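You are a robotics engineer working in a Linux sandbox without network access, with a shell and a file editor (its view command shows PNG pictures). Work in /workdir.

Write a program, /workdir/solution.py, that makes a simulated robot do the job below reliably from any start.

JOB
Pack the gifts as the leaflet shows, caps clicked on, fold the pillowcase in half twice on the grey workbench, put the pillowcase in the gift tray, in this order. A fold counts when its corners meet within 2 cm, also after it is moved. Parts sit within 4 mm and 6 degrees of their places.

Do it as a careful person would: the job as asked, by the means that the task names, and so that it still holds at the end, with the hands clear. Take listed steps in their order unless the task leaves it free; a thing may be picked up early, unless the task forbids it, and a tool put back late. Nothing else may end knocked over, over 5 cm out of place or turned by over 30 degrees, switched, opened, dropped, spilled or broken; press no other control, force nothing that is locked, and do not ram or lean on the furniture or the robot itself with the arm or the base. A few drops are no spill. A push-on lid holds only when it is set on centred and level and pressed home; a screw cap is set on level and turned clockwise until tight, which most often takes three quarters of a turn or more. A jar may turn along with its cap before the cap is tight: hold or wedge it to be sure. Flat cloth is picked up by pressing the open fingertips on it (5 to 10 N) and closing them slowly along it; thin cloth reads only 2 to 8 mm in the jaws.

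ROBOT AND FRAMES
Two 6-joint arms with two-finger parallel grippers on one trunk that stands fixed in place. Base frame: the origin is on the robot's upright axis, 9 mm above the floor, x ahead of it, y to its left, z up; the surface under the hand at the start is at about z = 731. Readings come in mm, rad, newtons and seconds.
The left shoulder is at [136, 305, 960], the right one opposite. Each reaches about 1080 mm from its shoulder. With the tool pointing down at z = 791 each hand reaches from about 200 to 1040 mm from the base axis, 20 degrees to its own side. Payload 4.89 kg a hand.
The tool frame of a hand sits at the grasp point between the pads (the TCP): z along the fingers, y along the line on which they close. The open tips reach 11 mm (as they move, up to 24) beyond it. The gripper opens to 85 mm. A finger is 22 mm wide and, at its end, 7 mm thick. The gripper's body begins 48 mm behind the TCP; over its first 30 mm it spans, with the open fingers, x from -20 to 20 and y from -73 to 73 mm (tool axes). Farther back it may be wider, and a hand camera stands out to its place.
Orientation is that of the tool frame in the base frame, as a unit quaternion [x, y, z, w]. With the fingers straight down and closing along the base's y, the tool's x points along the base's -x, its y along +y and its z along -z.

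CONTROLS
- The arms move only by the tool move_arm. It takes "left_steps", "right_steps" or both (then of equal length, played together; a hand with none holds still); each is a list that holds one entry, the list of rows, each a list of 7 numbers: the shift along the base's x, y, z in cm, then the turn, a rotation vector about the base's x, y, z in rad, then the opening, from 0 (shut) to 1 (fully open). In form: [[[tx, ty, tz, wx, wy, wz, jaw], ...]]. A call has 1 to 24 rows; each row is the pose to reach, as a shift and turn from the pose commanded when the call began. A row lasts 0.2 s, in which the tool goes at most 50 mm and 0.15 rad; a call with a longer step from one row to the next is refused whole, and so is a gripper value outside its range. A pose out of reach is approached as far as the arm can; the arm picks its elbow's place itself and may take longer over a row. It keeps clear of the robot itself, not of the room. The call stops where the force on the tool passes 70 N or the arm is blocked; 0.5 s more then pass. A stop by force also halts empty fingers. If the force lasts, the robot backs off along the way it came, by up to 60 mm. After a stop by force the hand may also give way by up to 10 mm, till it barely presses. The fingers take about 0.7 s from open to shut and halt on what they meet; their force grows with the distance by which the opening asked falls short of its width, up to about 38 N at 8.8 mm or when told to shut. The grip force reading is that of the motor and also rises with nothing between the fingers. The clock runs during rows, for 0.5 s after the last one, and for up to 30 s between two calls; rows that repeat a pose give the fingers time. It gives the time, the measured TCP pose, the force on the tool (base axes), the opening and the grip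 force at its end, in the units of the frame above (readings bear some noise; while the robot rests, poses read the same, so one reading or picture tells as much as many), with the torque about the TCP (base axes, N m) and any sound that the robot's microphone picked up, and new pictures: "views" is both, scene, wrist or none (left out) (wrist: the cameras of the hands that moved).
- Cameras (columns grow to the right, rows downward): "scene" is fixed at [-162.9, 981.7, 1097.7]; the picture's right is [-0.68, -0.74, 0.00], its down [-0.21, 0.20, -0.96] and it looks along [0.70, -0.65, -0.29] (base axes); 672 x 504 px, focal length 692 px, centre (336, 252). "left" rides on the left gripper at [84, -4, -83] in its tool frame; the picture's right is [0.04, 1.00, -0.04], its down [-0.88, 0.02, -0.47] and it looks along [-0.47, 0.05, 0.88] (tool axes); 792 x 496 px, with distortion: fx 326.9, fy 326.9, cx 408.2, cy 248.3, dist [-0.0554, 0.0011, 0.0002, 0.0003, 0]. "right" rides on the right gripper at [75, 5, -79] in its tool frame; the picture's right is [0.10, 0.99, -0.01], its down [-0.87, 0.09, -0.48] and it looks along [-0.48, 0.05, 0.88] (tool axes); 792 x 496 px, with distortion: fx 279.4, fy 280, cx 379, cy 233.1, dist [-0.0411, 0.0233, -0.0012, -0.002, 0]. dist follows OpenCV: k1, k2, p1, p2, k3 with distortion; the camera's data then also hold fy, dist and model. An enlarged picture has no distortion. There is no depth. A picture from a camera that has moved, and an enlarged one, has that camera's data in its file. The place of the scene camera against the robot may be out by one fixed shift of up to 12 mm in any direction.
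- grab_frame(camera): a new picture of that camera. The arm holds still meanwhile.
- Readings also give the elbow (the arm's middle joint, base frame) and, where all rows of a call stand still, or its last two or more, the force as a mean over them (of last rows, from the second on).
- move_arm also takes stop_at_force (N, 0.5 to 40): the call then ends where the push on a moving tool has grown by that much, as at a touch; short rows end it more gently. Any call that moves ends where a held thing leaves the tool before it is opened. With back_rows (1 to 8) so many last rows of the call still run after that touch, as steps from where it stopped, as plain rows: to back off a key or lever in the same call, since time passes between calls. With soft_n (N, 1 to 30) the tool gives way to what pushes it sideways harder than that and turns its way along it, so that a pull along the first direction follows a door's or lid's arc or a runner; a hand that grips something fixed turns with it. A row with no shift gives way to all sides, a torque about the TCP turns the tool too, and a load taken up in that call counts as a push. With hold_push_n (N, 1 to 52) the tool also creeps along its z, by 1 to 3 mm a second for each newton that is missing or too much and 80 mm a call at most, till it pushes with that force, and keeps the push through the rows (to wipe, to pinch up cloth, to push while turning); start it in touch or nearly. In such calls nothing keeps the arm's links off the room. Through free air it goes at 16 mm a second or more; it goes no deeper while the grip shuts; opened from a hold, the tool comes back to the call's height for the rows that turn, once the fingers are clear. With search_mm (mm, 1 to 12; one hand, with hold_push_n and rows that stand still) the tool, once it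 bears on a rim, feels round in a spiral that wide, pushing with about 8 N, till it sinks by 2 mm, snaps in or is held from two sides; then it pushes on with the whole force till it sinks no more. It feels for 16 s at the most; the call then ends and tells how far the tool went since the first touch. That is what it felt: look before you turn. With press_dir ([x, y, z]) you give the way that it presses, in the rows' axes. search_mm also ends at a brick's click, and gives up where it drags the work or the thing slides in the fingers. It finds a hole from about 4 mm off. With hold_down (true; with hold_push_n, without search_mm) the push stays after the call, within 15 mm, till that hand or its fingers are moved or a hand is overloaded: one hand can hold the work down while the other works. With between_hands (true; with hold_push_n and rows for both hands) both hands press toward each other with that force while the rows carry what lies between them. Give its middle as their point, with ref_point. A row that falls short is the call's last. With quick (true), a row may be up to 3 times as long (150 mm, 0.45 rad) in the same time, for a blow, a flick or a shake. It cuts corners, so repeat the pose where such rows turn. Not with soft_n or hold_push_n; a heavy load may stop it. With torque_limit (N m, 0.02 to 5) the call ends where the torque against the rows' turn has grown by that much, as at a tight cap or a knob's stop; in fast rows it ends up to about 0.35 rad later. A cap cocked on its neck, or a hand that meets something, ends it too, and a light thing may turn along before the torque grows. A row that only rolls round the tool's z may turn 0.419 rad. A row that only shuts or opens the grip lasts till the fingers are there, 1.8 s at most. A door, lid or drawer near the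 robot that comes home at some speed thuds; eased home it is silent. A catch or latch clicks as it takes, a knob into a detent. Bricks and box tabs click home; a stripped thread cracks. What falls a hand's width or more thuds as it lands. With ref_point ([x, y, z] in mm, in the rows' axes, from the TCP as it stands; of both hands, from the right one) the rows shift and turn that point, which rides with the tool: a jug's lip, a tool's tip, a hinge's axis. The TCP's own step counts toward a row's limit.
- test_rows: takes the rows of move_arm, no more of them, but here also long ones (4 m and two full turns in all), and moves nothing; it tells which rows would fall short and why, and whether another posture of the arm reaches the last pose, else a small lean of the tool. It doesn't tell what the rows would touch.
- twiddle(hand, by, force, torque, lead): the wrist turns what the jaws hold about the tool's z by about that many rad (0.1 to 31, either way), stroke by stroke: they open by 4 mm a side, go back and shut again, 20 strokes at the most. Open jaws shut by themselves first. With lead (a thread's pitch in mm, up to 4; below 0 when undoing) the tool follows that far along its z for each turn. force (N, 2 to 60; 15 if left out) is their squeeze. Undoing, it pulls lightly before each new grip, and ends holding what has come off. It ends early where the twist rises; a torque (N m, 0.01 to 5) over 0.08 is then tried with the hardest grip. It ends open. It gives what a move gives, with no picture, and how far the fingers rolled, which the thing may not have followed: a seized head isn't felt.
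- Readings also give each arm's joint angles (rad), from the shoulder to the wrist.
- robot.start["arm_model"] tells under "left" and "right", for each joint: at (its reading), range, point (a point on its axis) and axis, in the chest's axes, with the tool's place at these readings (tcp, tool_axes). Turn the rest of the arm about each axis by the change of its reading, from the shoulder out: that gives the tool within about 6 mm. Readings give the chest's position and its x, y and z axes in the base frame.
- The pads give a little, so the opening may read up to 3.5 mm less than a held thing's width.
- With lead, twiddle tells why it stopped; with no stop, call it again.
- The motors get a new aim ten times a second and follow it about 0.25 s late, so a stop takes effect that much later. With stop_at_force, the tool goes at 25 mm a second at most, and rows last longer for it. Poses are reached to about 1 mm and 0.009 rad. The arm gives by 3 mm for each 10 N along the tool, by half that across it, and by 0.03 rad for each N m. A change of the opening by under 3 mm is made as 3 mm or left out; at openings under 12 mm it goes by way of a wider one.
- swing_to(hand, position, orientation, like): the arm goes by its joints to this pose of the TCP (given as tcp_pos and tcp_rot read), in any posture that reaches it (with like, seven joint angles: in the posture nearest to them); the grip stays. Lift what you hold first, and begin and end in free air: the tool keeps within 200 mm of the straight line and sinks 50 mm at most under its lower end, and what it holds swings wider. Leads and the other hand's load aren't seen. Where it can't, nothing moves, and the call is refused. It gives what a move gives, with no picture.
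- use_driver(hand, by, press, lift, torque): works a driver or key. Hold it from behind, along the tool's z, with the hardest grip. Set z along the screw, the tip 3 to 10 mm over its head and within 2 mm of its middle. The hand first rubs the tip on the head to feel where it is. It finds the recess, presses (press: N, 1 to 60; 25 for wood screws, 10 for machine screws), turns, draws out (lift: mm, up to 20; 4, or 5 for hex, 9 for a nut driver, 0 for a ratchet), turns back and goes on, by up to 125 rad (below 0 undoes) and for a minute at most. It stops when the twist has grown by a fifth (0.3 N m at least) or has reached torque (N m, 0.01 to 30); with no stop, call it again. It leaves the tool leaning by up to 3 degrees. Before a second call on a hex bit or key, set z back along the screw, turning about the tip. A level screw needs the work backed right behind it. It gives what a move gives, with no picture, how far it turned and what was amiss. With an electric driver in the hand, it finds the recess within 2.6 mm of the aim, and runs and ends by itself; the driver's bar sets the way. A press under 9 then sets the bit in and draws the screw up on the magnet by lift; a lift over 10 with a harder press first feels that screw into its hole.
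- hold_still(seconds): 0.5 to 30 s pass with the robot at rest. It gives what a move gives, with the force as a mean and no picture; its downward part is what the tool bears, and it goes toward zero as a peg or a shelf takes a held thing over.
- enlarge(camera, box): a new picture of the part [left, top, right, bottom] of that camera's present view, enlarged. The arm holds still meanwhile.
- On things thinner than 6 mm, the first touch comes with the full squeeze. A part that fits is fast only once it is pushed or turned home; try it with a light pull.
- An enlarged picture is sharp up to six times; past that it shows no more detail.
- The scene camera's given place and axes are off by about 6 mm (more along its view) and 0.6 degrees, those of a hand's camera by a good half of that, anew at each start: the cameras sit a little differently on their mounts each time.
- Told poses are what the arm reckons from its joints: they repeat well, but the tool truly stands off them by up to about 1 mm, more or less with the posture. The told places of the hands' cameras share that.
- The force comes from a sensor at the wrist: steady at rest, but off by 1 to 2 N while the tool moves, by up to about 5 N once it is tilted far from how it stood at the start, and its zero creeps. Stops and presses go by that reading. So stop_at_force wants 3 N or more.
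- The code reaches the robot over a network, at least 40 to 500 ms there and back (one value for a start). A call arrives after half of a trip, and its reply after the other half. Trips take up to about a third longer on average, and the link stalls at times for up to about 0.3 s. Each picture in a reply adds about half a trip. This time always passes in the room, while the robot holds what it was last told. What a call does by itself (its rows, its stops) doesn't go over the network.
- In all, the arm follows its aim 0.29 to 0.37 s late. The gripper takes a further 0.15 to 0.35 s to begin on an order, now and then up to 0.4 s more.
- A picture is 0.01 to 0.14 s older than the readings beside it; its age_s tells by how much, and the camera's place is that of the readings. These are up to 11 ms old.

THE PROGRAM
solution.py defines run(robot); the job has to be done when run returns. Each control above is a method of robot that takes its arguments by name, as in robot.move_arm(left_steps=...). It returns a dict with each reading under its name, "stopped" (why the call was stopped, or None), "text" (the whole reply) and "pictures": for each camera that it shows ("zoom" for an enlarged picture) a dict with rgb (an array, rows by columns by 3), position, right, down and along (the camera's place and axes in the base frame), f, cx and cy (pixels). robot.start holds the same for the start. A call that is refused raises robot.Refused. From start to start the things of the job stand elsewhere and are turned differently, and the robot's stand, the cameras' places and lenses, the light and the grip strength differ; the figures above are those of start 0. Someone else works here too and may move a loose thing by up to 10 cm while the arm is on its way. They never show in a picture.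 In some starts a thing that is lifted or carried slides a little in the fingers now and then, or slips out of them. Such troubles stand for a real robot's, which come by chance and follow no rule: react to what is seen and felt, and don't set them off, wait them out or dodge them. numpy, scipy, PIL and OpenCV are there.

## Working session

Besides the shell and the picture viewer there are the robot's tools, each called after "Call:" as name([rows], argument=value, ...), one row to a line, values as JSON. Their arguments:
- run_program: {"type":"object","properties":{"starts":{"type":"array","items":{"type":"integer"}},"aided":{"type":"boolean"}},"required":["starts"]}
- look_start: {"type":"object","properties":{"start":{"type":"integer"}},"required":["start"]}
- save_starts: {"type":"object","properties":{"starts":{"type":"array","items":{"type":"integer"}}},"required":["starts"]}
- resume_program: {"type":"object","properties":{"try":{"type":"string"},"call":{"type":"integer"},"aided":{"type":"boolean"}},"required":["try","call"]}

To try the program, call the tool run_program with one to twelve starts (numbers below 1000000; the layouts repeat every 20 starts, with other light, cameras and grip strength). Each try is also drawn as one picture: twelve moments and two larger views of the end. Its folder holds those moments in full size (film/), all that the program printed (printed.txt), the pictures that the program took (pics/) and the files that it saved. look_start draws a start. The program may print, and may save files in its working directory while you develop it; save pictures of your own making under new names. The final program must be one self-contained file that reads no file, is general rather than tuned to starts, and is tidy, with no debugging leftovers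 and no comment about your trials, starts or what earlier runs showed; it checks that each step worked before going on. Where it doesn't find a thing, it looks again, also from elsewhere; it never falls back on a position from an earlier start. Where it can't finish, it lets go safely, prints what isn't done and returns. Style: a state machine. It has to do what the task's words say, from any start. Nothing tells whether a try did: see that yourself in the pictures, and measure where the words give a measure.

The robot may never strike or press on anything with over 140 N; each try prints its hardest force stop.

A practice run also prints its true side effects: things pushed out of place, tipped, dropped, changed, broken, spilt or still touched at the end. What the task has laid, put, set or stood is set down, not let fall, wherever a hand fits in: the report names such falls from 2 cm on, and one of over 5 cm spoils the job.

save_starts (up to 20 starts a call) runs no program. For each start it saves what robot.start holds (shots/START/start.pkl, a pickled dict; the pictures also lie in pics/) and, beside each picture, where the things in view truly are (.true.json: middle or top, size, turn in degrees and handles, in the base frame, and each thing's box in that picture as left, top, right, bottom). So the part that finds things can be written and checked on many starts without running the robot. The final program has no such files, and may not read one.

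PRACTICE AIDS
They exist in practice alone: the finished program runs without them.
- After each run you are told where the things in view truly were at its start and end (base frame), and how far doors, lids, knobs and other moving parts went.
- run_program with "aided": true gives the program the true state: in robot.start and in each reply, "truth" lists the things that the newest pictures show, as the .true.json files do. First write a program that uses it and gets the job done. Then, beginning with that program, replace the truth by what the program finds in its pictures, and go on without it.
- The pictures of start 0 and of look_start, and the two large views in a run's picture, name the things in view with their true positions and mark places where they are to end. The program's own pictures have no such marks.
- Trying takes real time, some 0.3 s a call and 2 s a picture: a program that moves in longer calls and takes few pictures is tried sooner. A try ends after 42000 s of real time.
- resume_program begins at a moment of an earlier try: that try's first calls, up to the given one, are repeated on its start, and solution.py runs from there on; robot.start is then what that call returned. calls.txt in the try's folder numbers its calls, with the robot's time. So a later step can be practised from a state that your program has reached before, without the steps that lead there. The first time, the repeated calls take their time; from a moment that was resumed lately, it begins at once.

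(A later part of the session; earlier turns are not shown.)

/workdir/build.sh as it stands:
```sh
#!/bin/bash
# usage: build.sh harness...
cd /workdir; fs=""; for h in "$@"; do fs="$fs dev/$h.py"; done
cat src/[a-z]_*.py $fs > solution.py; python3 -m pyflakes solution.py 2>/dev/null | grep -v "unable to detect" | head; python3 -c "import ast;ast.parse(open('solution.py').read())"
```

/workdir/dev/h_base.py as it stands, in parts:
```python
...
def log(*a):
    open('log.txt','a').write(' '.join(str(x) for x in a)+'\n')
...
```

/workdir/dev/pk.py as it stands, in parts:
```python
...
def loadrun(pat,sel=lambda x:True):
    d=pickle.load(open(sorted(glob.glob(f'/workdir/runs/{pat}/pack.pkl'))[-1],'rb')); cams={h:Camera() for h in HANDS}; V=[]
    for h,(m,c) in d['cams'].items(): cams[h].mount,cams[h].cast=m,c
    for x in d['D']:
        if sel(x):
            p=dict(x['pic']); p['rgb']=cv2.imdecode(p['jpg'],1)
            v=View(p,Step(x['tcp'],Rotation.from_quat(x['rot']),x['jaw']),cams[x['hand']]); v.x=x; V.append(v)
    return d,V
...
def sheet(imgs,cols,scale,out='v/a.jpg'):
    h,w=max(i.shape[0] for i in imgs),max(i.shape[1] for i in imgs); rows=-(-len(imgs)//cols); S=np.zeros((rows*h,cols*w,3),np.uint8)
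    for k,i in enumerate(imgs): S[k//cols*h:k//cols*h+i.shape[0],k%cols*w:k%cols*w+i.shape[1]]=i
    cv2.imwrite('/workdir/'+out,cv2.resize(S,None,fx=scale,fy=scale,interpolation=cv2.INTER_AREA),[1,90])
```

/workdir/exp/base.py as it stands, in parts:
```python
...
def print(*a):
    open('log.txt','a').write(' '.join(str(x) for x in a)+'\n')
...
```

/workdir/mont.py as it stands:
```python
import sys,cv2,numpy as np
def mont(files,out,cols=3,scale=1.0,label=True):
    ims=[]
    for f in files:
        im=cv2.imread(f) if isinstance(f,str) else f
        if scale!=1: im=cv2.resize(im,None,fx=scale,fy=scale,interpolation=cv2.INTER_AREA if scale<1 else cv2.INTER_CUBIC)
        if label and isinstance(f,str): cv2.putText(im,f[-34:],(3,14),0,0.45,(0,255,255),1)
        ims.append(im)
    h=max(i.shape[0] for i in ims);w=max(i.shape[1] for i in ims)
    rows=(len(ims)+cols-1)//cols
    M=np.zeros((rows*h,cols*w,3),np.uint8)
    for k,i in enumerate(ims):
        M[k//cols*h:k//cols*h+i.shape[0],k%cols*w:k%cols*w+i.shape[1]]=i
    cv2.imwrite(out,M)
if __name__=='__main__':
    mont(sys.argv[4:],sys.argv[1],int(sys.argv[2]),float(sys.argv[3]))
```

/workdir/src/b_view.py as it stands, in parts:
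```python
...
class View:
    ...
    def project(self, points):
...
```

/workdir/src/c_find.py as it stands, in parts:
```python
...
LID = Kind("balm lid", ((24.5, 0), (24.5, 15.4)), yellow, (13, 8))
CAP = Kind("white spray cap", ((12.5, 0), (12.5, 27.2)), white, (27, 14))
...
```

```bash
cd /workdir && cat > sum.py <<'E'
import sys,glob,re
import numpy as np
for d in sorted(glob.glob(f'/workdir/runs/{sys.argv[1]}*')):
    L=[l[3:].rstrip() for l in open(d+'/log.txt') if l.startswith('TR')]
    out=[]; st=''
    for l in L:
        for a in ('lavender ',' bottle','sleep balm ','pillow ','white spray ','balm '): l=l.replace(a,'')
        l=re.sub(' +',' ',l)
        if l.startswith(('TROUBLE','EXC')): out.append(f'[{st}: {l[8:60]}]')
        elif l[0]!=' ':
            st=l
            if l.startswith(('SEARCH','FIND_TRAY','GIVE')): out.append(l)
        elif l.startswith(' tray'): out.append(l[:-9])
        elif l.startswith(' ->') and 'CHOOSE' not in l: out.append(l)
        elif l.startswith(' plan') and float(l.split()[1])<4: out.append(f'({st}{l[:11]})')
        elif m:=re.search(r'e\[(.*)\] t(\d+)/(\d+) sc (.*)',l):
            e=np.array(m[1].split(),float); dt=abs(int(m[2])-int(m[3])); dt=min(dt,abs(180-int(m[2])-int(m[3]))) if re.search('lid|cap',l) else dt
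            if np.hypot(*e[:2])>2.5 or abs(e[2])>3.5 or dt>5 or float(m[4])<(0.45 if st.startswith('SURVEY') or 'fit_' in l else 0.58): out.append(f'({st.split()[0]} n{st.split()[-1]}{l})')
        elif 'hole' in l and float(l.split()[-1])<0.7 or 'none' in l: out.append(f'({st}{l})')
    print(d[-9:],'last:',st,*out)
E
python3 sum.py 030
```

```text
start2002 last: FIND_PART mist n 111 (SURVEY n0 spot jar e[ 0.2 -0.8 -0.8] t14/12 sc 0.42) (SURVEY n0 spot lid e[ -98.6 -168.3 5.9] t85/0 sc 0.20)  tray [-0.3 0.6 0.6] -0.1 0.004 [SET_DOWN jar n 71: what was held slipped out of the fingers] (FIND_PART n73 spot jar e[0.1 0.9 0.5] t0/0 sc 0.44) (FIND_PART n73 spot jar e[ 0.6 0.6 -0.1] t1/0 sc 0.53)
start2005 last: SURVEY None n 0
start2007 last: FIND_CLOTH None n 228  tray [-0.5 0.3 -0.4] -0.1 0.005
start2008 last: FIND_PART lid n 133  tray [-0.9 0.7 -0.8] 0.0 0.004
start2009 last: FIND_PART mist n 100 (SURVEY n0 spot oil e[ 0.3 0.5 -0.1] t89/90 sc 0.42)  tray [ 0.1 -0.1 -0.5] -0.3 0.006
start2010 last: TAKE_PART mist n 118 (SURVEY n0 spot jar e[0.3 0.2 1.2] t18/17 sc 0.44)  tray [-1.2 0.8 0.2] 0.4 0.006 (FIND_PART n108 spot mist e[0.1 1.2 0.2] t0/0 sc 0.54)
start2013 last: FIND_CLOTH None n 279  tray [ 0.2 -0.2 -0.5] -0.0 0.006 [TAKE_PART jar n 71: what was held slipped out of the fingers] [SET_DOWN jar n 78: the jar slipped out of the fingers] (FIND_PART n80 spot jar e[-0.1 0.9 0.5] t82/0 sc 0.44) [SEAT_PART jar n 110: what was held slipped out of the fingers] [SET_DOWN jar n 112: the jar slipped out of the fingers] (FIND_PART n114 spot jar e[-217.8 46.3 6.6] t90/0 sc 0.09) (FIND_PART n114 spot jar e[1.2 0.2 1.1] t3/0 sc 0.49)
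start2014 last: FIND_PART mist n 105  tray [-1.1 -0.5 -0.5] -0.4 0.007
start2017 last: FIND_CLOTH None n 225  tray [-0.9 0.3 -0.6] 0.2 0.004
start2019 last: FIND_PART jar n 107  tray [-0.3 0.1 -0.3] -0.0 0.003 [SEAT_PART jar n 96: what was held slipped out of the fingers]
```

```bash
cd /workdir && ./build.sh h_base h_pack
```

```text
(no output)
```

Call:
run_program(starts=[2002,2005,2008,2009,2010,2014,2019,2018], aided=true)

```text
start 2002: the program ran to its end; ended at 764 s after 356 calls; force stops 0; side effects: none; picture: runs/031_start2002/film.png
truly, at the start (base frame, mm): pillow mist bottle middle [635.0, 298.0, 797.0], turned -36.0 degrees; sleep balm jar middle [423.0, 363.0, 765.0], turned 90.0 degrees; lavender oil bottle middle [471.0, 255.0, 786.0], turned 107.0 degrees; white spray cap middle [612.0, 198.0, 761.0], turned 61.0 degrees; balm lid middle [395.0, 218.0, 755.0], turned -38.0 degrees; pillowcase middle [519.0, -63.0, 740.0], its own corners [[335.0, 120.0, 740.0], [295.0, -179.0, 740.0], [694.0, -237.0, 741.0], [734.0, 61.0, 740.0]], 100% lying open; grey workbench top [688.0, -114.0, 739.0], turned -97.0 degrees; gift set leaflet middle [905.0, -176.0, 870.0], turned -117.0 degrees; small gift board middle [497.0, 267.0, 743.0], turned -97.0 degrees; gift tray middle [453.0, -423.0, 758.0], turned -97.0 degrees
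truly, at the end (base frame, mm): pillow mist bottle middle [582.0, -370.0, 793.0], turned 11.0 degrees; sleep balm jar middle [574.0, -438.0, 764.0], turned 117.0 degrees; lavender oil bottle middle [565.0, -506.0, 781.0], turned 107.0 degrees; white spray cap middle [514.0, 16.0, 754.0], turned -109.0 degrees; balm lid middle [574.0, -438.0, 785.0], turned -8.0 degrees; pillowcase middle [521.0, -95.0, 740.0], its own corners [[349.0, 86.0, 740.0], [302.0, -213.0, 740.0], [702.0, -258.0, 741.0], [713.0, 43.0, 740.0]], 99% lying open; grey workbench top [688.0, -114.0, 739.0], turned -97.0 degrees; gift tray top [415.0, -418.0, 743.0], turned -97.0 degrees; small gift board middle [497.0, 267.0, 743.0], turned -97.0 degrees; gift tray middle [453.0, -423.0, 758.0], turned -97.0 degrees

start 2005: the program ran to its end; ended at 549 s after 279 calls; force stops 0; side effects: none; picture: runs/031_start2005/film.png
truly, at the start (base frame, mm): pillow mist bottle middle [761.0, 227.0, 813.0], turned 27.0 degrees; sleep balm jar middle [575.0, 310.0, 781.0], turned -104.0 degrees; lavender oil bottle middle [538.0, 277.0, 800.0], turned -2.0 degrees; white spray cap middle [668.0, 425.0, 762.0], turned -10.0 degrees; balm lid middle [750.0, 346.0, 765.0], turned -46.0 degrees; pillowcase middle [643.0, -9.0, 749.0], its own corners [[462.0, 176.0, 749.0], [418.0, -122.0, 749.0], [815.0, -187.0, 751.0], [860.0, 111.0, 749.0]], 100% lying open; grey workbench top [811.0, -63.0, 748.0], turned -98.0 degrees; gift tray top [529.0, -362.0, 753.0], turned -98.0 degrees; small gift board middle [652.0, 311.0, 752.0], turned -101.0 degrees; gift tray middle [572.0, -368.0, 770.0], turned -98.0 degrees
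truly, at the end (base frame, mm): pillow mist bottle middle [718.0, -309.0, 809.0], turned 26.0 degrees; sleep balm jar middle [706.0, -386.0, 777.0], turned -72.0 degrees; lavender oil bottle middle [696.0, -463.0, 796.0], turned -3.0 degrees; white spray cap middle [718.0, -309.0, 857.0], turned 103.0 degrees; balm lid middle [706.0, -386.0, 800.0], turned -50.0 degrees; pillowcase middle [643.0, -9.0, 749.0], its own corners [[462.0, 176.0, 749.0], [418.0, -122.0, 749.0], [815.0, -187.0, 751.0], [860.0, 111.0, 749.0]], 100% lying open; grey workbench top [811.0, -63.0, 748.0], turned -98.0 degrees; gift tray top [529.0, -362.0, 753.0], turned -98.0 degrees; gift tray middle [572.0, -368.0, 770.0], turned -98.0 degrees; small gift board middle [652.0, 311.0, 752.0], turned -101.0 degrees

start 2008: the program ran to its end; ended at 528 s after 252 calls; force stops 0; side effects: none; picture: runs/031_start2008/film.png
truly, at the start (base frame, mm): pillow mist bottle middle [598.0, 461.0, 809.0], turned 132.0 degrees; sleep balm jar middle [412.0, 514.0, 777.0], turned -56.0 degrees; lavender oil bottle middle [436.0, 455.0, 797.0], turned -86.0 degrees; white spray cap middle [553.0, 417.0, 771.0], turned -125.0 degrees; balm lid middle [654.0, 394.0, 765.0], turned 88.0 degrees; pillowcase middle [612.0, 130.0, 750.0], its own corners [[399.0, 278.0, 750.0], [412.0, -23.0, 750.0], [815.0, -11.0, 752.0], [802.0, 290.0, 750.0]], 100% lying open; grey workbench top [787.0, 110.0, 750.0], turned -87.0 degrees; gift tray top [570.0, -237.0, 753.0], turned -87.0 degrees; small gift board middle [560.0, 448.0, 753.0], turned -95.0 degrees; gift tray middle [610.0, -235.0, 769.0], turned -87.0 degrees
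truly, at the end (base frame, mm): pillow mist bottle middle [733.0, -158.0, 805.0], turned -168.0 degrees; sleep balm jar middle [736.0, -227.0, 776.0], turned -77.0 degrees; lavender oil bottle middle [738.0, -300.0, 793.0], turned -86.0 degrees; white spray cap middle [733.0, -158.0, 850.0], turned -142.0 degrees; balm lid middle [736.0, -227.0, 798.0], turned 103.0 degrees; pillowcase middle [612.0, 130.0, 750.0], its own corners [[399.0, 278.0, 750.0], [412.0, -23.0, 750.0], [815.0, -11.0, 752.0], [802.0, 290.0, 750.0]], 100% lying open; grey workbench top [787.0, 110.0, 750.0], turned -87.0 degrees; gift tray top [570.0, -237.0, 753.0], turned -87.0 degrees; gift tray middle [610.0, -235.0, 769.0], turned -87.0 degrees; small gift board middle [560.0, 448.0, 753.0], turned -95.0 degrees; gift set leaflet middle [1026.0, -101.0, 882.0], turned -85.0 degrees

start 2009: the program ran to its end; ended at 533 s after 247 calls; force stops 0; side effects: none; picture: runs/031_start2009/film.png
truly, at the start (base frame, mm): pillow mist bottle middle [771.0, 96.0, 799.0], turned 62.0 degrees; sleep balm jar middle [652.0, 238.0, 776.0], turned 154.0 degrees; lavender oil bottle middle [814.0, 312.0, 760.0], turned 167.0 degrees; white spray cap middle [843.0, 134.0, 767.0], turned 100.0 degrees; balm lid middle [687.0, 149.0, 760.0], turned 57.0 degrees; pillowcase middle [689.0, -140.0, 745.0], its own corners [[530.0, 64.0, 745.0], [453.0, -227.0, 745.0], [841.0, -335.0, 746.0], [918.0, -44.0, 745.0]], 100% lying open; grey workbench top [850.0, -212.0, 744.0], turned -104.0 degrees; gift tray top [538.0, -478.0, 748.0], turned -104.0 degrees; small gift board middle [749.0, 192.0, 748.0], turned -104.0 degrees; gift tray middle [578.0, -488.0, 765.0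], turned -104.0 degrees
truly, at the end (base frame, mm): pillow mist bottle middle [724.0, -445.0, 804.0], turned 63.0 degrees; sleep balm jar middle [706.0, -520.0, 772.0], turned -178.0 degrees; lavender oil bottle middle [687.0, -595.0, 791.0], turned -142.0 degrees; white spray cap middle [724.0, -445.0, 851.0], turned 112.0 degrees; balm lid middle [706.0, -520.0, 795.0], turned 88.0 degrees; pillowcase middle [689.0, -140.0, 745.0], its own corners [[530.0, 64.0, 745.0], [453.0, -227.0, 745.0], [841.0, -335.0, 746.0], [918.0, -44.0, 745.0]], 100% lying open; grey workbench top [850.0, -212.0, 744.0], turned -104.0 degrees; gift tray middle [575.0, -489.0, 765.0], turned -103.0 degrees

start 2010: the program ran to its end; ended at 699 s after 309 calls; force stops 0; side effects: none; picture: runs/031_start2010/film.png
truly, at the start (base frame, mm): pillow mist bottle middle [697.0, 281.0, 799.0], turned 156.0 degrees; sleep balm jar middle [488.0, 337.0, 768.0], turned 90.0 degrees; lavender oil bottle middle [733.0, 214.0, 787.0], turned -3.0 degrees; white spray cap middle [728.0, 346.0, 762.0], turned -174.0 degrees; balm lid middle [611.0, 272.0, 756.0], turned -81.0 degrees; pillowcase middle [609.0, -26.0, 741.0], its own corners [[428.0, 158.0, 741.0], [385.0, -140.0, 741.0], [783.0, -202.0, 743.0], [826.0, 96.0, 741.0]], 100% lying open; grey workbench top [778.0, -79.0, 740.0], turned -98.0 degrees; gift tray top [501.0, -380.0, 744.0], turned -98.0 degrees; small gift board middle [634.0, 313.0, 744.0], turned -109.0 degrees; gift tray middle [540.0, -385.0, 760.0], turned -98.0 degrees
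truly, at the end (base frame, mm): pillow mist bottle middle [672.0, -330.0, 795.0], turned -159.0 degrees; sleep balm jar middle [663.0, -401.0, 766.0], turned 138.0 degrees; lavender oil bottle middle [652.0, -471.0, 784.0], turned -4.0 degrees; white spray cap middle [672.0, -330.0, 839.0], turned -174.0 degrees; balm lid middle [663.0, -401.0, 788.0], turned -95.0 degrees; pillowcase middle [609.0, -26.0, 741.0], its own corners [[428.0, 158.0, 741.0], [385.0, -140.0, 741.0], [783.0, -202.0, 743.0], [826.0, 96.0, 741.0]], 100% lying open; grey workbench top [778.0, -79.0, 740.0], turned -98.0 degrees; gift tray top [501.0, -380.0, 744.0], turned -98.0 degrees; gift tray middle [540.0, -385.0, 760.0], turned -98.0 degrees; small gift board middle [634.0, 313.0, 744.0], turned -109.0 degrees; gift set leaflet middle [988.0, -239.0, 866.0], turned -111.0 degrees

start 2014: the program ran to its end; ended at 515 s after 235 calls; force stops 0; side effects: none; picture: runs/031_start2014/film.png
truly, at the start (base frame, mm): pillow mist bottle middle [717.0, 475.0, 809.0], turned 6.0 degrees; sleep balm jar middle [439.0, 389.0, 776.0], turned 74.0 degrees; lavender oil bottle middle [626.0, 459.0, 797.0], turned 33.0 degrees; white spray cap middle [514.0, 507.0, 772.0], turned -22.0 degrees; balm lid middle [444.0, 532.0, 766.0], turned -106.0 degrees; pillowcase middle [692.0, 160.0, 750.0], its own corners [[456.0, 266.0, 750.0], [524.0, -27.0, 750.0], [917.0, 59.0, 752.0], [849.0, 353.0, 750.0]], 100% lying open; grey workbench top [868.0, 172.0, 750.0], turned -76.0 degrees; gift tray top [720.0, -208.0, 753.0], turned -76.0 degrees; small gift board middle [574.0, 502.0, 754.0], turned -77.0 degrees; gift tray middle [758.0, -199.0, 769.0], turned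 -76.0 degrees
truly, at the end (base frame, mm): pillow mist bottle middle [859.0, -102.0, 804.0], turned 65.0 degrees; sleep balm jar middle [877.0, -170.0, 775.0], turned -175.0 degrees; lavender oil bottle middle [893.0, -237.0, 792.0], turned 34.0 degrees; white spray cap middle [859.0, -102.0, 847.0], turned -4.0 degrees; balm lid middle [877.0, -170.0, 796.0], turned -108.0 degrees; pillowcase middle [692.0, 160.0, 750.0], its own corners [[456.0, 266.0, 750.0], [524.0, -27.0, 750.0], [917.0, 59.0, 752.0], [849.0, 353.0, 750.0]], 100% lying open; grey workbench top [868.0, 172.0, 750.0], turned -76.0 degrees; gift tray top [720.0, -208.0, 753.0], turned -76.0 degrees; gift tray middle [758.0, -199.0, 769.0], turned -76.0 degrees; small gift board middle [574.0, 502.0, 754.0], turned -77.0 degrees; gift set leaflet middle [1078.0, 123.0, 883.0], turned -90.0 degrees

start 2019: the program ran to its end; ended at 684 s after 302 calls; force stops 2, the hardest at 148 N; side effects: none; picture: runs/031_start2019/film.png
truly, at the start (base frame, mm): pillow mist bottle middle [602.0, 481.0, 747.0], turned 3.0 degrees; sleep balm jar middle [379.0, 308.0, 755.0], turned 33.0 degrees; lavender oil bottle middle [539.0, 437.0, 768.0], turned 25.0 degrees; white spray cap middle [417.0, 389.0, 751.0], turned -164.0 degrees; balm lid middle [474.0, 436.0, 742.0], turned -97.0 degrees; pillowcase middle [576.0, 67.0, 731.0], its own corners [[359.0, 207.0, 731.0], [382.0, -94.0, 731.0], [784.0, -67.0, 732.0], [761.0, 233.0, 731.0]], 100% lying open; grey workbench top [753.0, 52.0, 730.0], turned -85.0 degrees; gift tray top [550.0, -302.0, 734.0], turned -85.0 degrees; small gift board middle [530.0, 344.0, 734.0], turned -90.0 degrees; gift tray middle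 [587.0, -299.0, 749.0], turned -85.0 degrees
truly, at the end (base frame, mm): pillow mist bottle middle [699.0, -220.0, 783.0], turned -84.0 degrees; sleep balm jar middle [705.0, -287.0, 755.0], turned 43.0 degrees; lavender oil bottle middle [712.0, -355.0, 771.0], turned 70.0 degrees; white spray cap middle [417.0, 389.0, 751.0], turned -164.0 degrees; balm lid middle [705.0, -287.0, 775.0], turned -97.0 degrees; pillowcase middle [576.0, 67.0, 731.0], its own corners [[359.0, 207.0, 731.0], [382.0, -93.0, 731.0], [784.0, -67.0, 733.0], [761.0, 233.0, 732.0]], 100% lying open; grey workbench top [753.0, 52.0, 730.0], turned -85.0 degrees; small gift board middle [530.0, 344.0, 734.0], turned -90.0 degrees

start 2018: the program ran to its end; ended at 501 s after 228 calls; force stops 0; side effects: none; picture: runs/031_start2018/film.png
truly, at the start (base frame, mm): pillow mist bottle middle [390.0, 250.0, 801.0], turned 31.0 degrees; sleep balm jar middle [364.0, 327.0, 769.0], turned -123.0 degrees; lavender oil bottle middle [548.0, 390.0, 788.0], turned -179.0 degrees; white spray cap middle [478.0, 266.0, 760.0], turned -170.0 degrees; balm lid middle [634.0, 281.0, 753.0], turned -6.0 degrees; pillowcase middle [545.0, 12.0, 737.0], its own corners [[338.0, 167.0, 737.0], [340.0, -134.0, 737.0], [743.0, -136.0, 739.0], [741.0, 165.0, 737.0]], 100% lying open; grey workbench top [720.0, -15.0, 737.0], turned -89.0 degrees; gift tray top [487.0, -354.0, 741.0], turned -89.0 degrees; small gift board middle [504.0, 322.0, 740.0], turned -82.0 degrees; gift tray middle [530.0, -353.0, 758.0], turned -89.0 degrees; gift set leaflet middle [911.0, -75.0, 878.0], turned -71.0 degrees
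truly, at the end (base frame, mm): pillow mist bottle middle [665.0, -272.0, 797.0], turned 32.0 degrees; sleep balm jar middle [667.0, -350.0, 765.0], turned -162.0 degrees; lavender oil bottle middle [669.0, -429.0, 784.0], turned -176.0 degrees; white spray cap middle [665.0, -272.0, 845.0], turned -171.0 degrees; balm lid middle [667.0, -350.0, 789.0], turned 38.0 degrees; pillowcase middle [545.0, 12.0, 737.0], its own corners [[338.0, 167.0, 737.0], [340.0, -134.0, 737.0], [743.0, -136.0, 739.0], [741.0, 165.0, 737.0]], 100% lying open; grey workbench top [720.0, -15.0, 737.0], turned -89.0 degrees; gift tray top [487.0, -354.0, 741.0], turned -89.0 degrees; gift tray middle [530.0, -353.0, 758.0], turned -89.0 degrees; small gift board middle [504.0, 322.0, 740.0], turned -82.0 degrees; gift set leaflet middle [911.0, -75.0, 878.0], turned -71.0 degrees
```

```bash
cd /workdir; python3 sum.py 031; grep -h RSS runs/031*/log.txt | tr '\n' ' '
```

```text
start2002 last: SEARCH_PARTS cap n 344 (SURVEY n0 spot jar e[ 0.4 -0.7 -1.1] t13/12 sc 0.42)  tray [-0.1 0.4 -0. ] -0.1 0.001 [SEAT_PART cap n 184: what was held slipped out of the fingers] [SEAT_PART cap n 225: the cap does not go home] FIND_TRAY cap n 236 (FIND_PART n240 spot cap e[95.6 13.5 1.1] t87/178 sc 0.48) (FIND_PART n240 spot cap e[ -35. -579.8 9. ] t17/178 sc 0.74) (FIND_PART n250 spot cap e[ 78.9 -583. 9.5] t21/178 sc 0.24) (FIND_PART n250 spot cap e[-149. -312.5 -0.6] t26/178 sc 0.78) (FIND_PART n260 spot cap e[-225.1 -285.6 8. ] t83/178 sc 0.29) (FIND_PART n260 spot cap e[460.7 48.7 9.6] t77/178 sc 0.31) SEARCH_PARTS cap n 266 (SEARCH_PARTS n266 spot cap e[42.1 5.6 -6.2] t83/178 sc 0.28) (FIND_PART n278 spot cap e[36.3 9.7 1.3] t91/178 sc 0.41) (FIND_PART n278 spot cap e[ -92.4 -588.8 3.2] t16/178 sc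 0.40) (FIND_PART n289 spot cap e[ -27.9 -518.9 8.5] t17/178 sc 0.32) (FIND_PART n289 spot cap e[-190. -303.1 -1.7] t18/178 sc 0.81) (FIND_PART n296 spot cap e[-132.8 -205.9 0.9] t172/178 sc 0.28) (FIND_PART n296 spot cap e[ 353.3 -306.7 -7.6] t82/178 sc 0.53) (FIND_PART n302 spot cap e[ 322. -323.3 4.9] t19/178 sc 0.47) (FIND_PART n302 spot cap e[ 451.6 -201.6 -0.9] t94/178 sc 0.47) (FIND_PART n305 spot cap e[ 450.2 -246.8 -2.1] t95/178 sc 0.64) (FIND_PART n305 spot cap e[ 389.2 -202.9 4.9] t27/178 sc 0.51) (FIND_PART n308 spot cap e[ 450. -203.2 -3.3] t7/178 sc 0.64) (FIND_PART n308 spot cap e[127. 377.9 2.5] t17/178 sc 0.50) (FIND_PART n311 spot cap e[170.1 290.3 4.4] t95/178 sc 0.12) (FIND_PART n311 spot cap e[ 566.6 -211.6 -6.2] t88/178 sc 0.37) SEARCH_PARTS cap n 321 (SEARCH_PARTS n321 spot cap e[41.8 6.1 -7.5] t87/178 sc 0.28) (FIND_PART n333 spot cap e[42.1 5.2 -5.6] t95/178 sc 0.41) (FIND_PART n333 spot cap e[ -88.5 -583. 1.5] t4/178 sc 0.20) SEARCH_PARTS cap n 344 (SEARCH_PARTS n344 spot cap e[35.5 4.8 -2.5] t104/178 sc 0.28)
start2005 last: FIND_CLOTH None n 279 (SURVEY n0 spot jar e[0.4 0.2 0.8] t1/0 sc 0.41)  tray [-0.9 0.7 -0.9] -0.0 0.003 (TAKE_PART n69 conf jar e[-84.8 39.4 1.2] t0/0 sc 0.00) (FIND_PART n71 spot jar e[ 0.1 -0. 1.5] t1/0 sc 0.42) [SET_DOWN lid n 176: what was held slipped out of the fingers] (FIND_PART n178 spot lid e[-0.4 -1.5 3. ] t40/0 sc 0.28)
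start2008 last: FIND_CLOTH None n 252  tray [-0.5 0.6 0.1] 0.0 -0.002 (FIND_PART n103 spot mist e[0.2 0.6 0.2] t0/0 sc 0.56) [SET_DOWN cap n 194: what was held slipped out of the fingers]
start2009 last: FIND_CLOTH None n 247 (SURVEY n0 spot oil e[0.3 0.1 0.1] t89/90 sc 0.44)  tray [ 0.4 -0.2 -1. ] -0.3 0.003 [SEAT_PART cap n 192: what was held slipped out of the fingers] (TAKE_PART cap n 212 plan 2.1 r)
start2010 last: FIND_CLOTH None n 309  tray [-0.7 0.8 -0.1] 0.4 0.002 (FIND_PART n108 spot mist e[ 0.1 1.1 -0.1] t0/0 sc 0.54) (TAKE_PART n169 conf lid e[-0.7 2.5 0. ] t90/90 sc 0.93) [SEAT_PART lid n 186: the lid does not go home] FIND_TRAY lid n 197 (TAKE_PART n224 conf lid e[-3. -0.3 0. ] t90/90 sc 0.97)
start2014 last: FIND_CLOTH None n 235  tray [-0.4 -0.3 -1. ] -0.4 0.002
start2018 last: FIND_CLOTH None n 228 (SURVEY n0 spot jar e[0.1 1. 1.4] t6/0 sc 0.48)  tray [-0.1 0.4 -0.4] -0.1 0.003 (SEAT_PART n56 fit_ oil e[ 0.6 -0.3 0.2] t0/0 sc 0.40) [TAKE_PART jar n 76: what was held slipped out of the fingers]
start2019 last: RECOVER_PART cap n 296  tray [ 0. 0.2 -0.6] -0.0 -0.000 [TAKE_PART oil n 38: what was held slipped out of the fingers] [RECOVER_PART oil n 44: what was held slipped out of the fingers] [SET_DOWN jar n 99: what was held slipped out of the fingers] (TAKE_PART n149 conf mist e[ 51.7 -46.9 1. ] t89/90 sc 0.09) [TAKE_PART cap n 250: a move was refused (row 1 steps farther than a row c] [FIND_PART cap n 253: stopped in row 4 (left hand): the force on the tool ] [TAKE_PART cap n 262: a move was refused (row 1 steps farther than a row c] [TAKE_PART cap n 272: a move was refused (row 1 steps farther than a row c] [FIND_PART cap n 275: stopped in row 4 (left hand): the force on the tool ] [TAKE_PART cap n 284: a move was refused (row 1 steps farther than a row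 c] [TAKE_PART cap n 294: a move was refused (row 1 steps farther than a row c]
RSS 310 cpu 77.124318684 RSS 322 cpu 49.423277424 RSS 321 cpu 45.442718603 RSS 320 cpu 42.920475748 RSS 322 cpu 67.131674499 RSS 321 cpu 43.391090103 RSS 323 cpu 45.383736074 RSS 323 cpu 57.497916933 
```

```bash
cd /workdir && grep -A22 "TAKE_PART white spray cap n 250" runs/031_start2019/log.txt | cut -c1-260; grep -B1 -A3 "RECOVER_PART lavender oil bottle n 44" runs/031_start2019/log.txt | cut -c1-220; grep -E "^TR.*(axis|TROUBLE|plan)" runs/031_start2010/log.txt | tail -12; grep -E "^TR.*(axis|TROUBLE|plan)" runs/031_start2002/log.txt | tail -8
```

```text
TR TAKE_PART white spray cap n 250
  [251] t=556.3 real=547  l:[400.4, 479.6, 1029.7] F[0.0, -0.2, -0.4] T[0.06, 0.01, -0.02] o85.2 g0.2  
  [252] t=561.7 real=550  r:[417.3, 369.8, 906.8] F[2.7, -4.1, -0.7] T[0.55, 0.27, -0.16] o45.2 g0.1  
TR TROUBLE a move was refused (row 1 steps farther than a row can; nothing moved)
TR RECOVER_PART white spray cap n 252
  [253] t=563.2 real=551  r:[417.6, 368.3, 926.8] F[3.6, -2.7, -13.0] T[-0.01, 0.37, -0.21] o45.2 g0.0  
TR CHOOSE_PART white spray cap n 253
TR FIND_PART white spray cap n 253
  [254] t=564.7 real=552  r:[415.9, 328.7, 931.7] F[2.2, 1.2, -12.8] T[-1.35, 0.05, -0.11] o85.2 g0.0 row 4 (left hand): the force on the tool passed its limit at 114 N (the reading {'stops so far': '1, the hardest at 114 N'}
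TR TROUBLE stopped in row 4 (left hand): the force on the tool passed its limit at 114 N (the readings are from after the stop) (hand on the other arm); the commanded pose is now the measured one
TR RECOVER_PART white spray cap n 254
  [255] t=565.8 real=553  r:[414.6, 340.2, 929.2] F[-0.4, -9.3, -8.3] T[0.35, -0.12, 0.17] o85.2 g0.1  {'stops so far': '1, the hardest at 114 N'}
TR CHOOSE_PART white spray cap n 255
TR FIND_PART white spray cap n 255
  [256] t=571.6 real=556  r:[399.8, -478.5, 1031.2] F[0.5, 0.0, -0.5] T[-0.01, 0.08, -0.01] o85.2 g0.0  {'stops so far': '1, the hardest at 114 N'}
  [257] t=575.7 real=559  l:[397.6, 445.0, 940.5] F[0.0, -0.3, 0.3] T[0.08, -0.01, 0.0] o85.2 g0.1  {'stops so far': '1, the hardest at 114 N'}
  [260] t=582.2 real=564  l:[389.3, 315.6, 939.5] F[0.0, 1.2, 0.1] T[-0.15, 0.01, -0.03] o85.2 g0.0  {'stops so far': '1, the hardest at 114 N'}
TR   spot white spray cap e[ 0.1  0.1 -0.1] t1/0 sc 0.79
TR   axis [0. 0. 1.]
TR TAKE_PART white spray cap n 262
  [263] t=587.9 real=569  l:[400.2, 479.6, 1029.3] F[-0.3, -0.2, -0.2] T[0.06, -0.03, -0.01] o85.2 g0.1  {'stops so far': '1, the hardest at 114 N'}
  [264] t=593.1 real=572  r:[416.2, 368.8, 908.2] F[-1.2, -7.7, -2.1] T[0.86, -0.12, 0.13] o45.2 g0.1  {'stops so far': '1, the hardest at 114 N'}
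TR TROUBLE a move was refused (row 1 steps farther than a row can; nothing moved)
TR TROUBLE what was held slipped out of the fingers
TR RECOVER_PART lavender oil bottle n 44
  [45] t=117.3 real=180  l:[539.3, 436.7, 868.2] F[-0.4, 0.5, -0.6] T[-0.07, -0.05, -0.03] o0.0 g26.1 row 3 (left hand): the held thing left the tool; the commanded pose is now the  
TR TROUBLE what was held slipped out of the fingers
TR RECOVER_PART lavender oil bottle n 45
TR   axis [-0.  0. -1.]
TR   plan 6.9 left [ 474. -216.  764.]
TR   plan 6.9 right [ 490.  -208.   747.5]
TR   plan 6.9 right [ 661.5 -399.5  787.1]
TR TROUBLE the balm lid does not go home
TR   axis [-0.  0. -1.]
TR   plan 6.8 left [ 506. -200.  764.]
TR   plan 6.9 left [ 490.  -208.   747.5]
TR   plan 6.9 right [ 662.1 -400.7  787.1]
TR   axis [0. 0. 1.]
TR   plan 7.4 left [ 474.  -192.   753.3]
TR   plan 7.4 right [ 672.1 -330.3  839.1]
TR   axis [0. 0. 1.]
TR   plan 7.2 right [ 582.1 -369.5  835.9]
TR TROUBLE what was held slipped out of the fingers
TR   axis [ 0.3 -1.  -0. ]
TR   plan 7.3 left [514. -96. 751.]
TR   plan 7.3 left [570. 120. 752.]
TR   plan 7.3 right [ 582.1 -369.5  835.9]
TR TROUBLE the white spray cap does not go home
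```

```bash
cd /workdir && cat > /tmp/t.py <<'E'
exec(open('/workdir/dev/pk.py').read())
I=[]
for run,kind,lo,hi in (('031_start2010',LID,0,215),('031_start2002',CAP,184,196),('031_start2002',CAP,240,250),('031_start2005',LID,178,188)):
    d,V=loadrun(run,lambda x:x['zoom'] and x['tag']=='FIND_PART' and x['kind']==kind.name and lo<=x['n']<=hi)
    for v in V:
        c=np.clip(v.project(np.array(v.x['truth'][kind.name]['centre'])).astype(int),150,(640,340)); I.append(v.rgb[c[1]-150:c[1]+150,c[0]-150:c[0]+150,::-1])
sheet(I,6,0.7)
E
python3 /tmp/t.py
```

```text
(no output)
```

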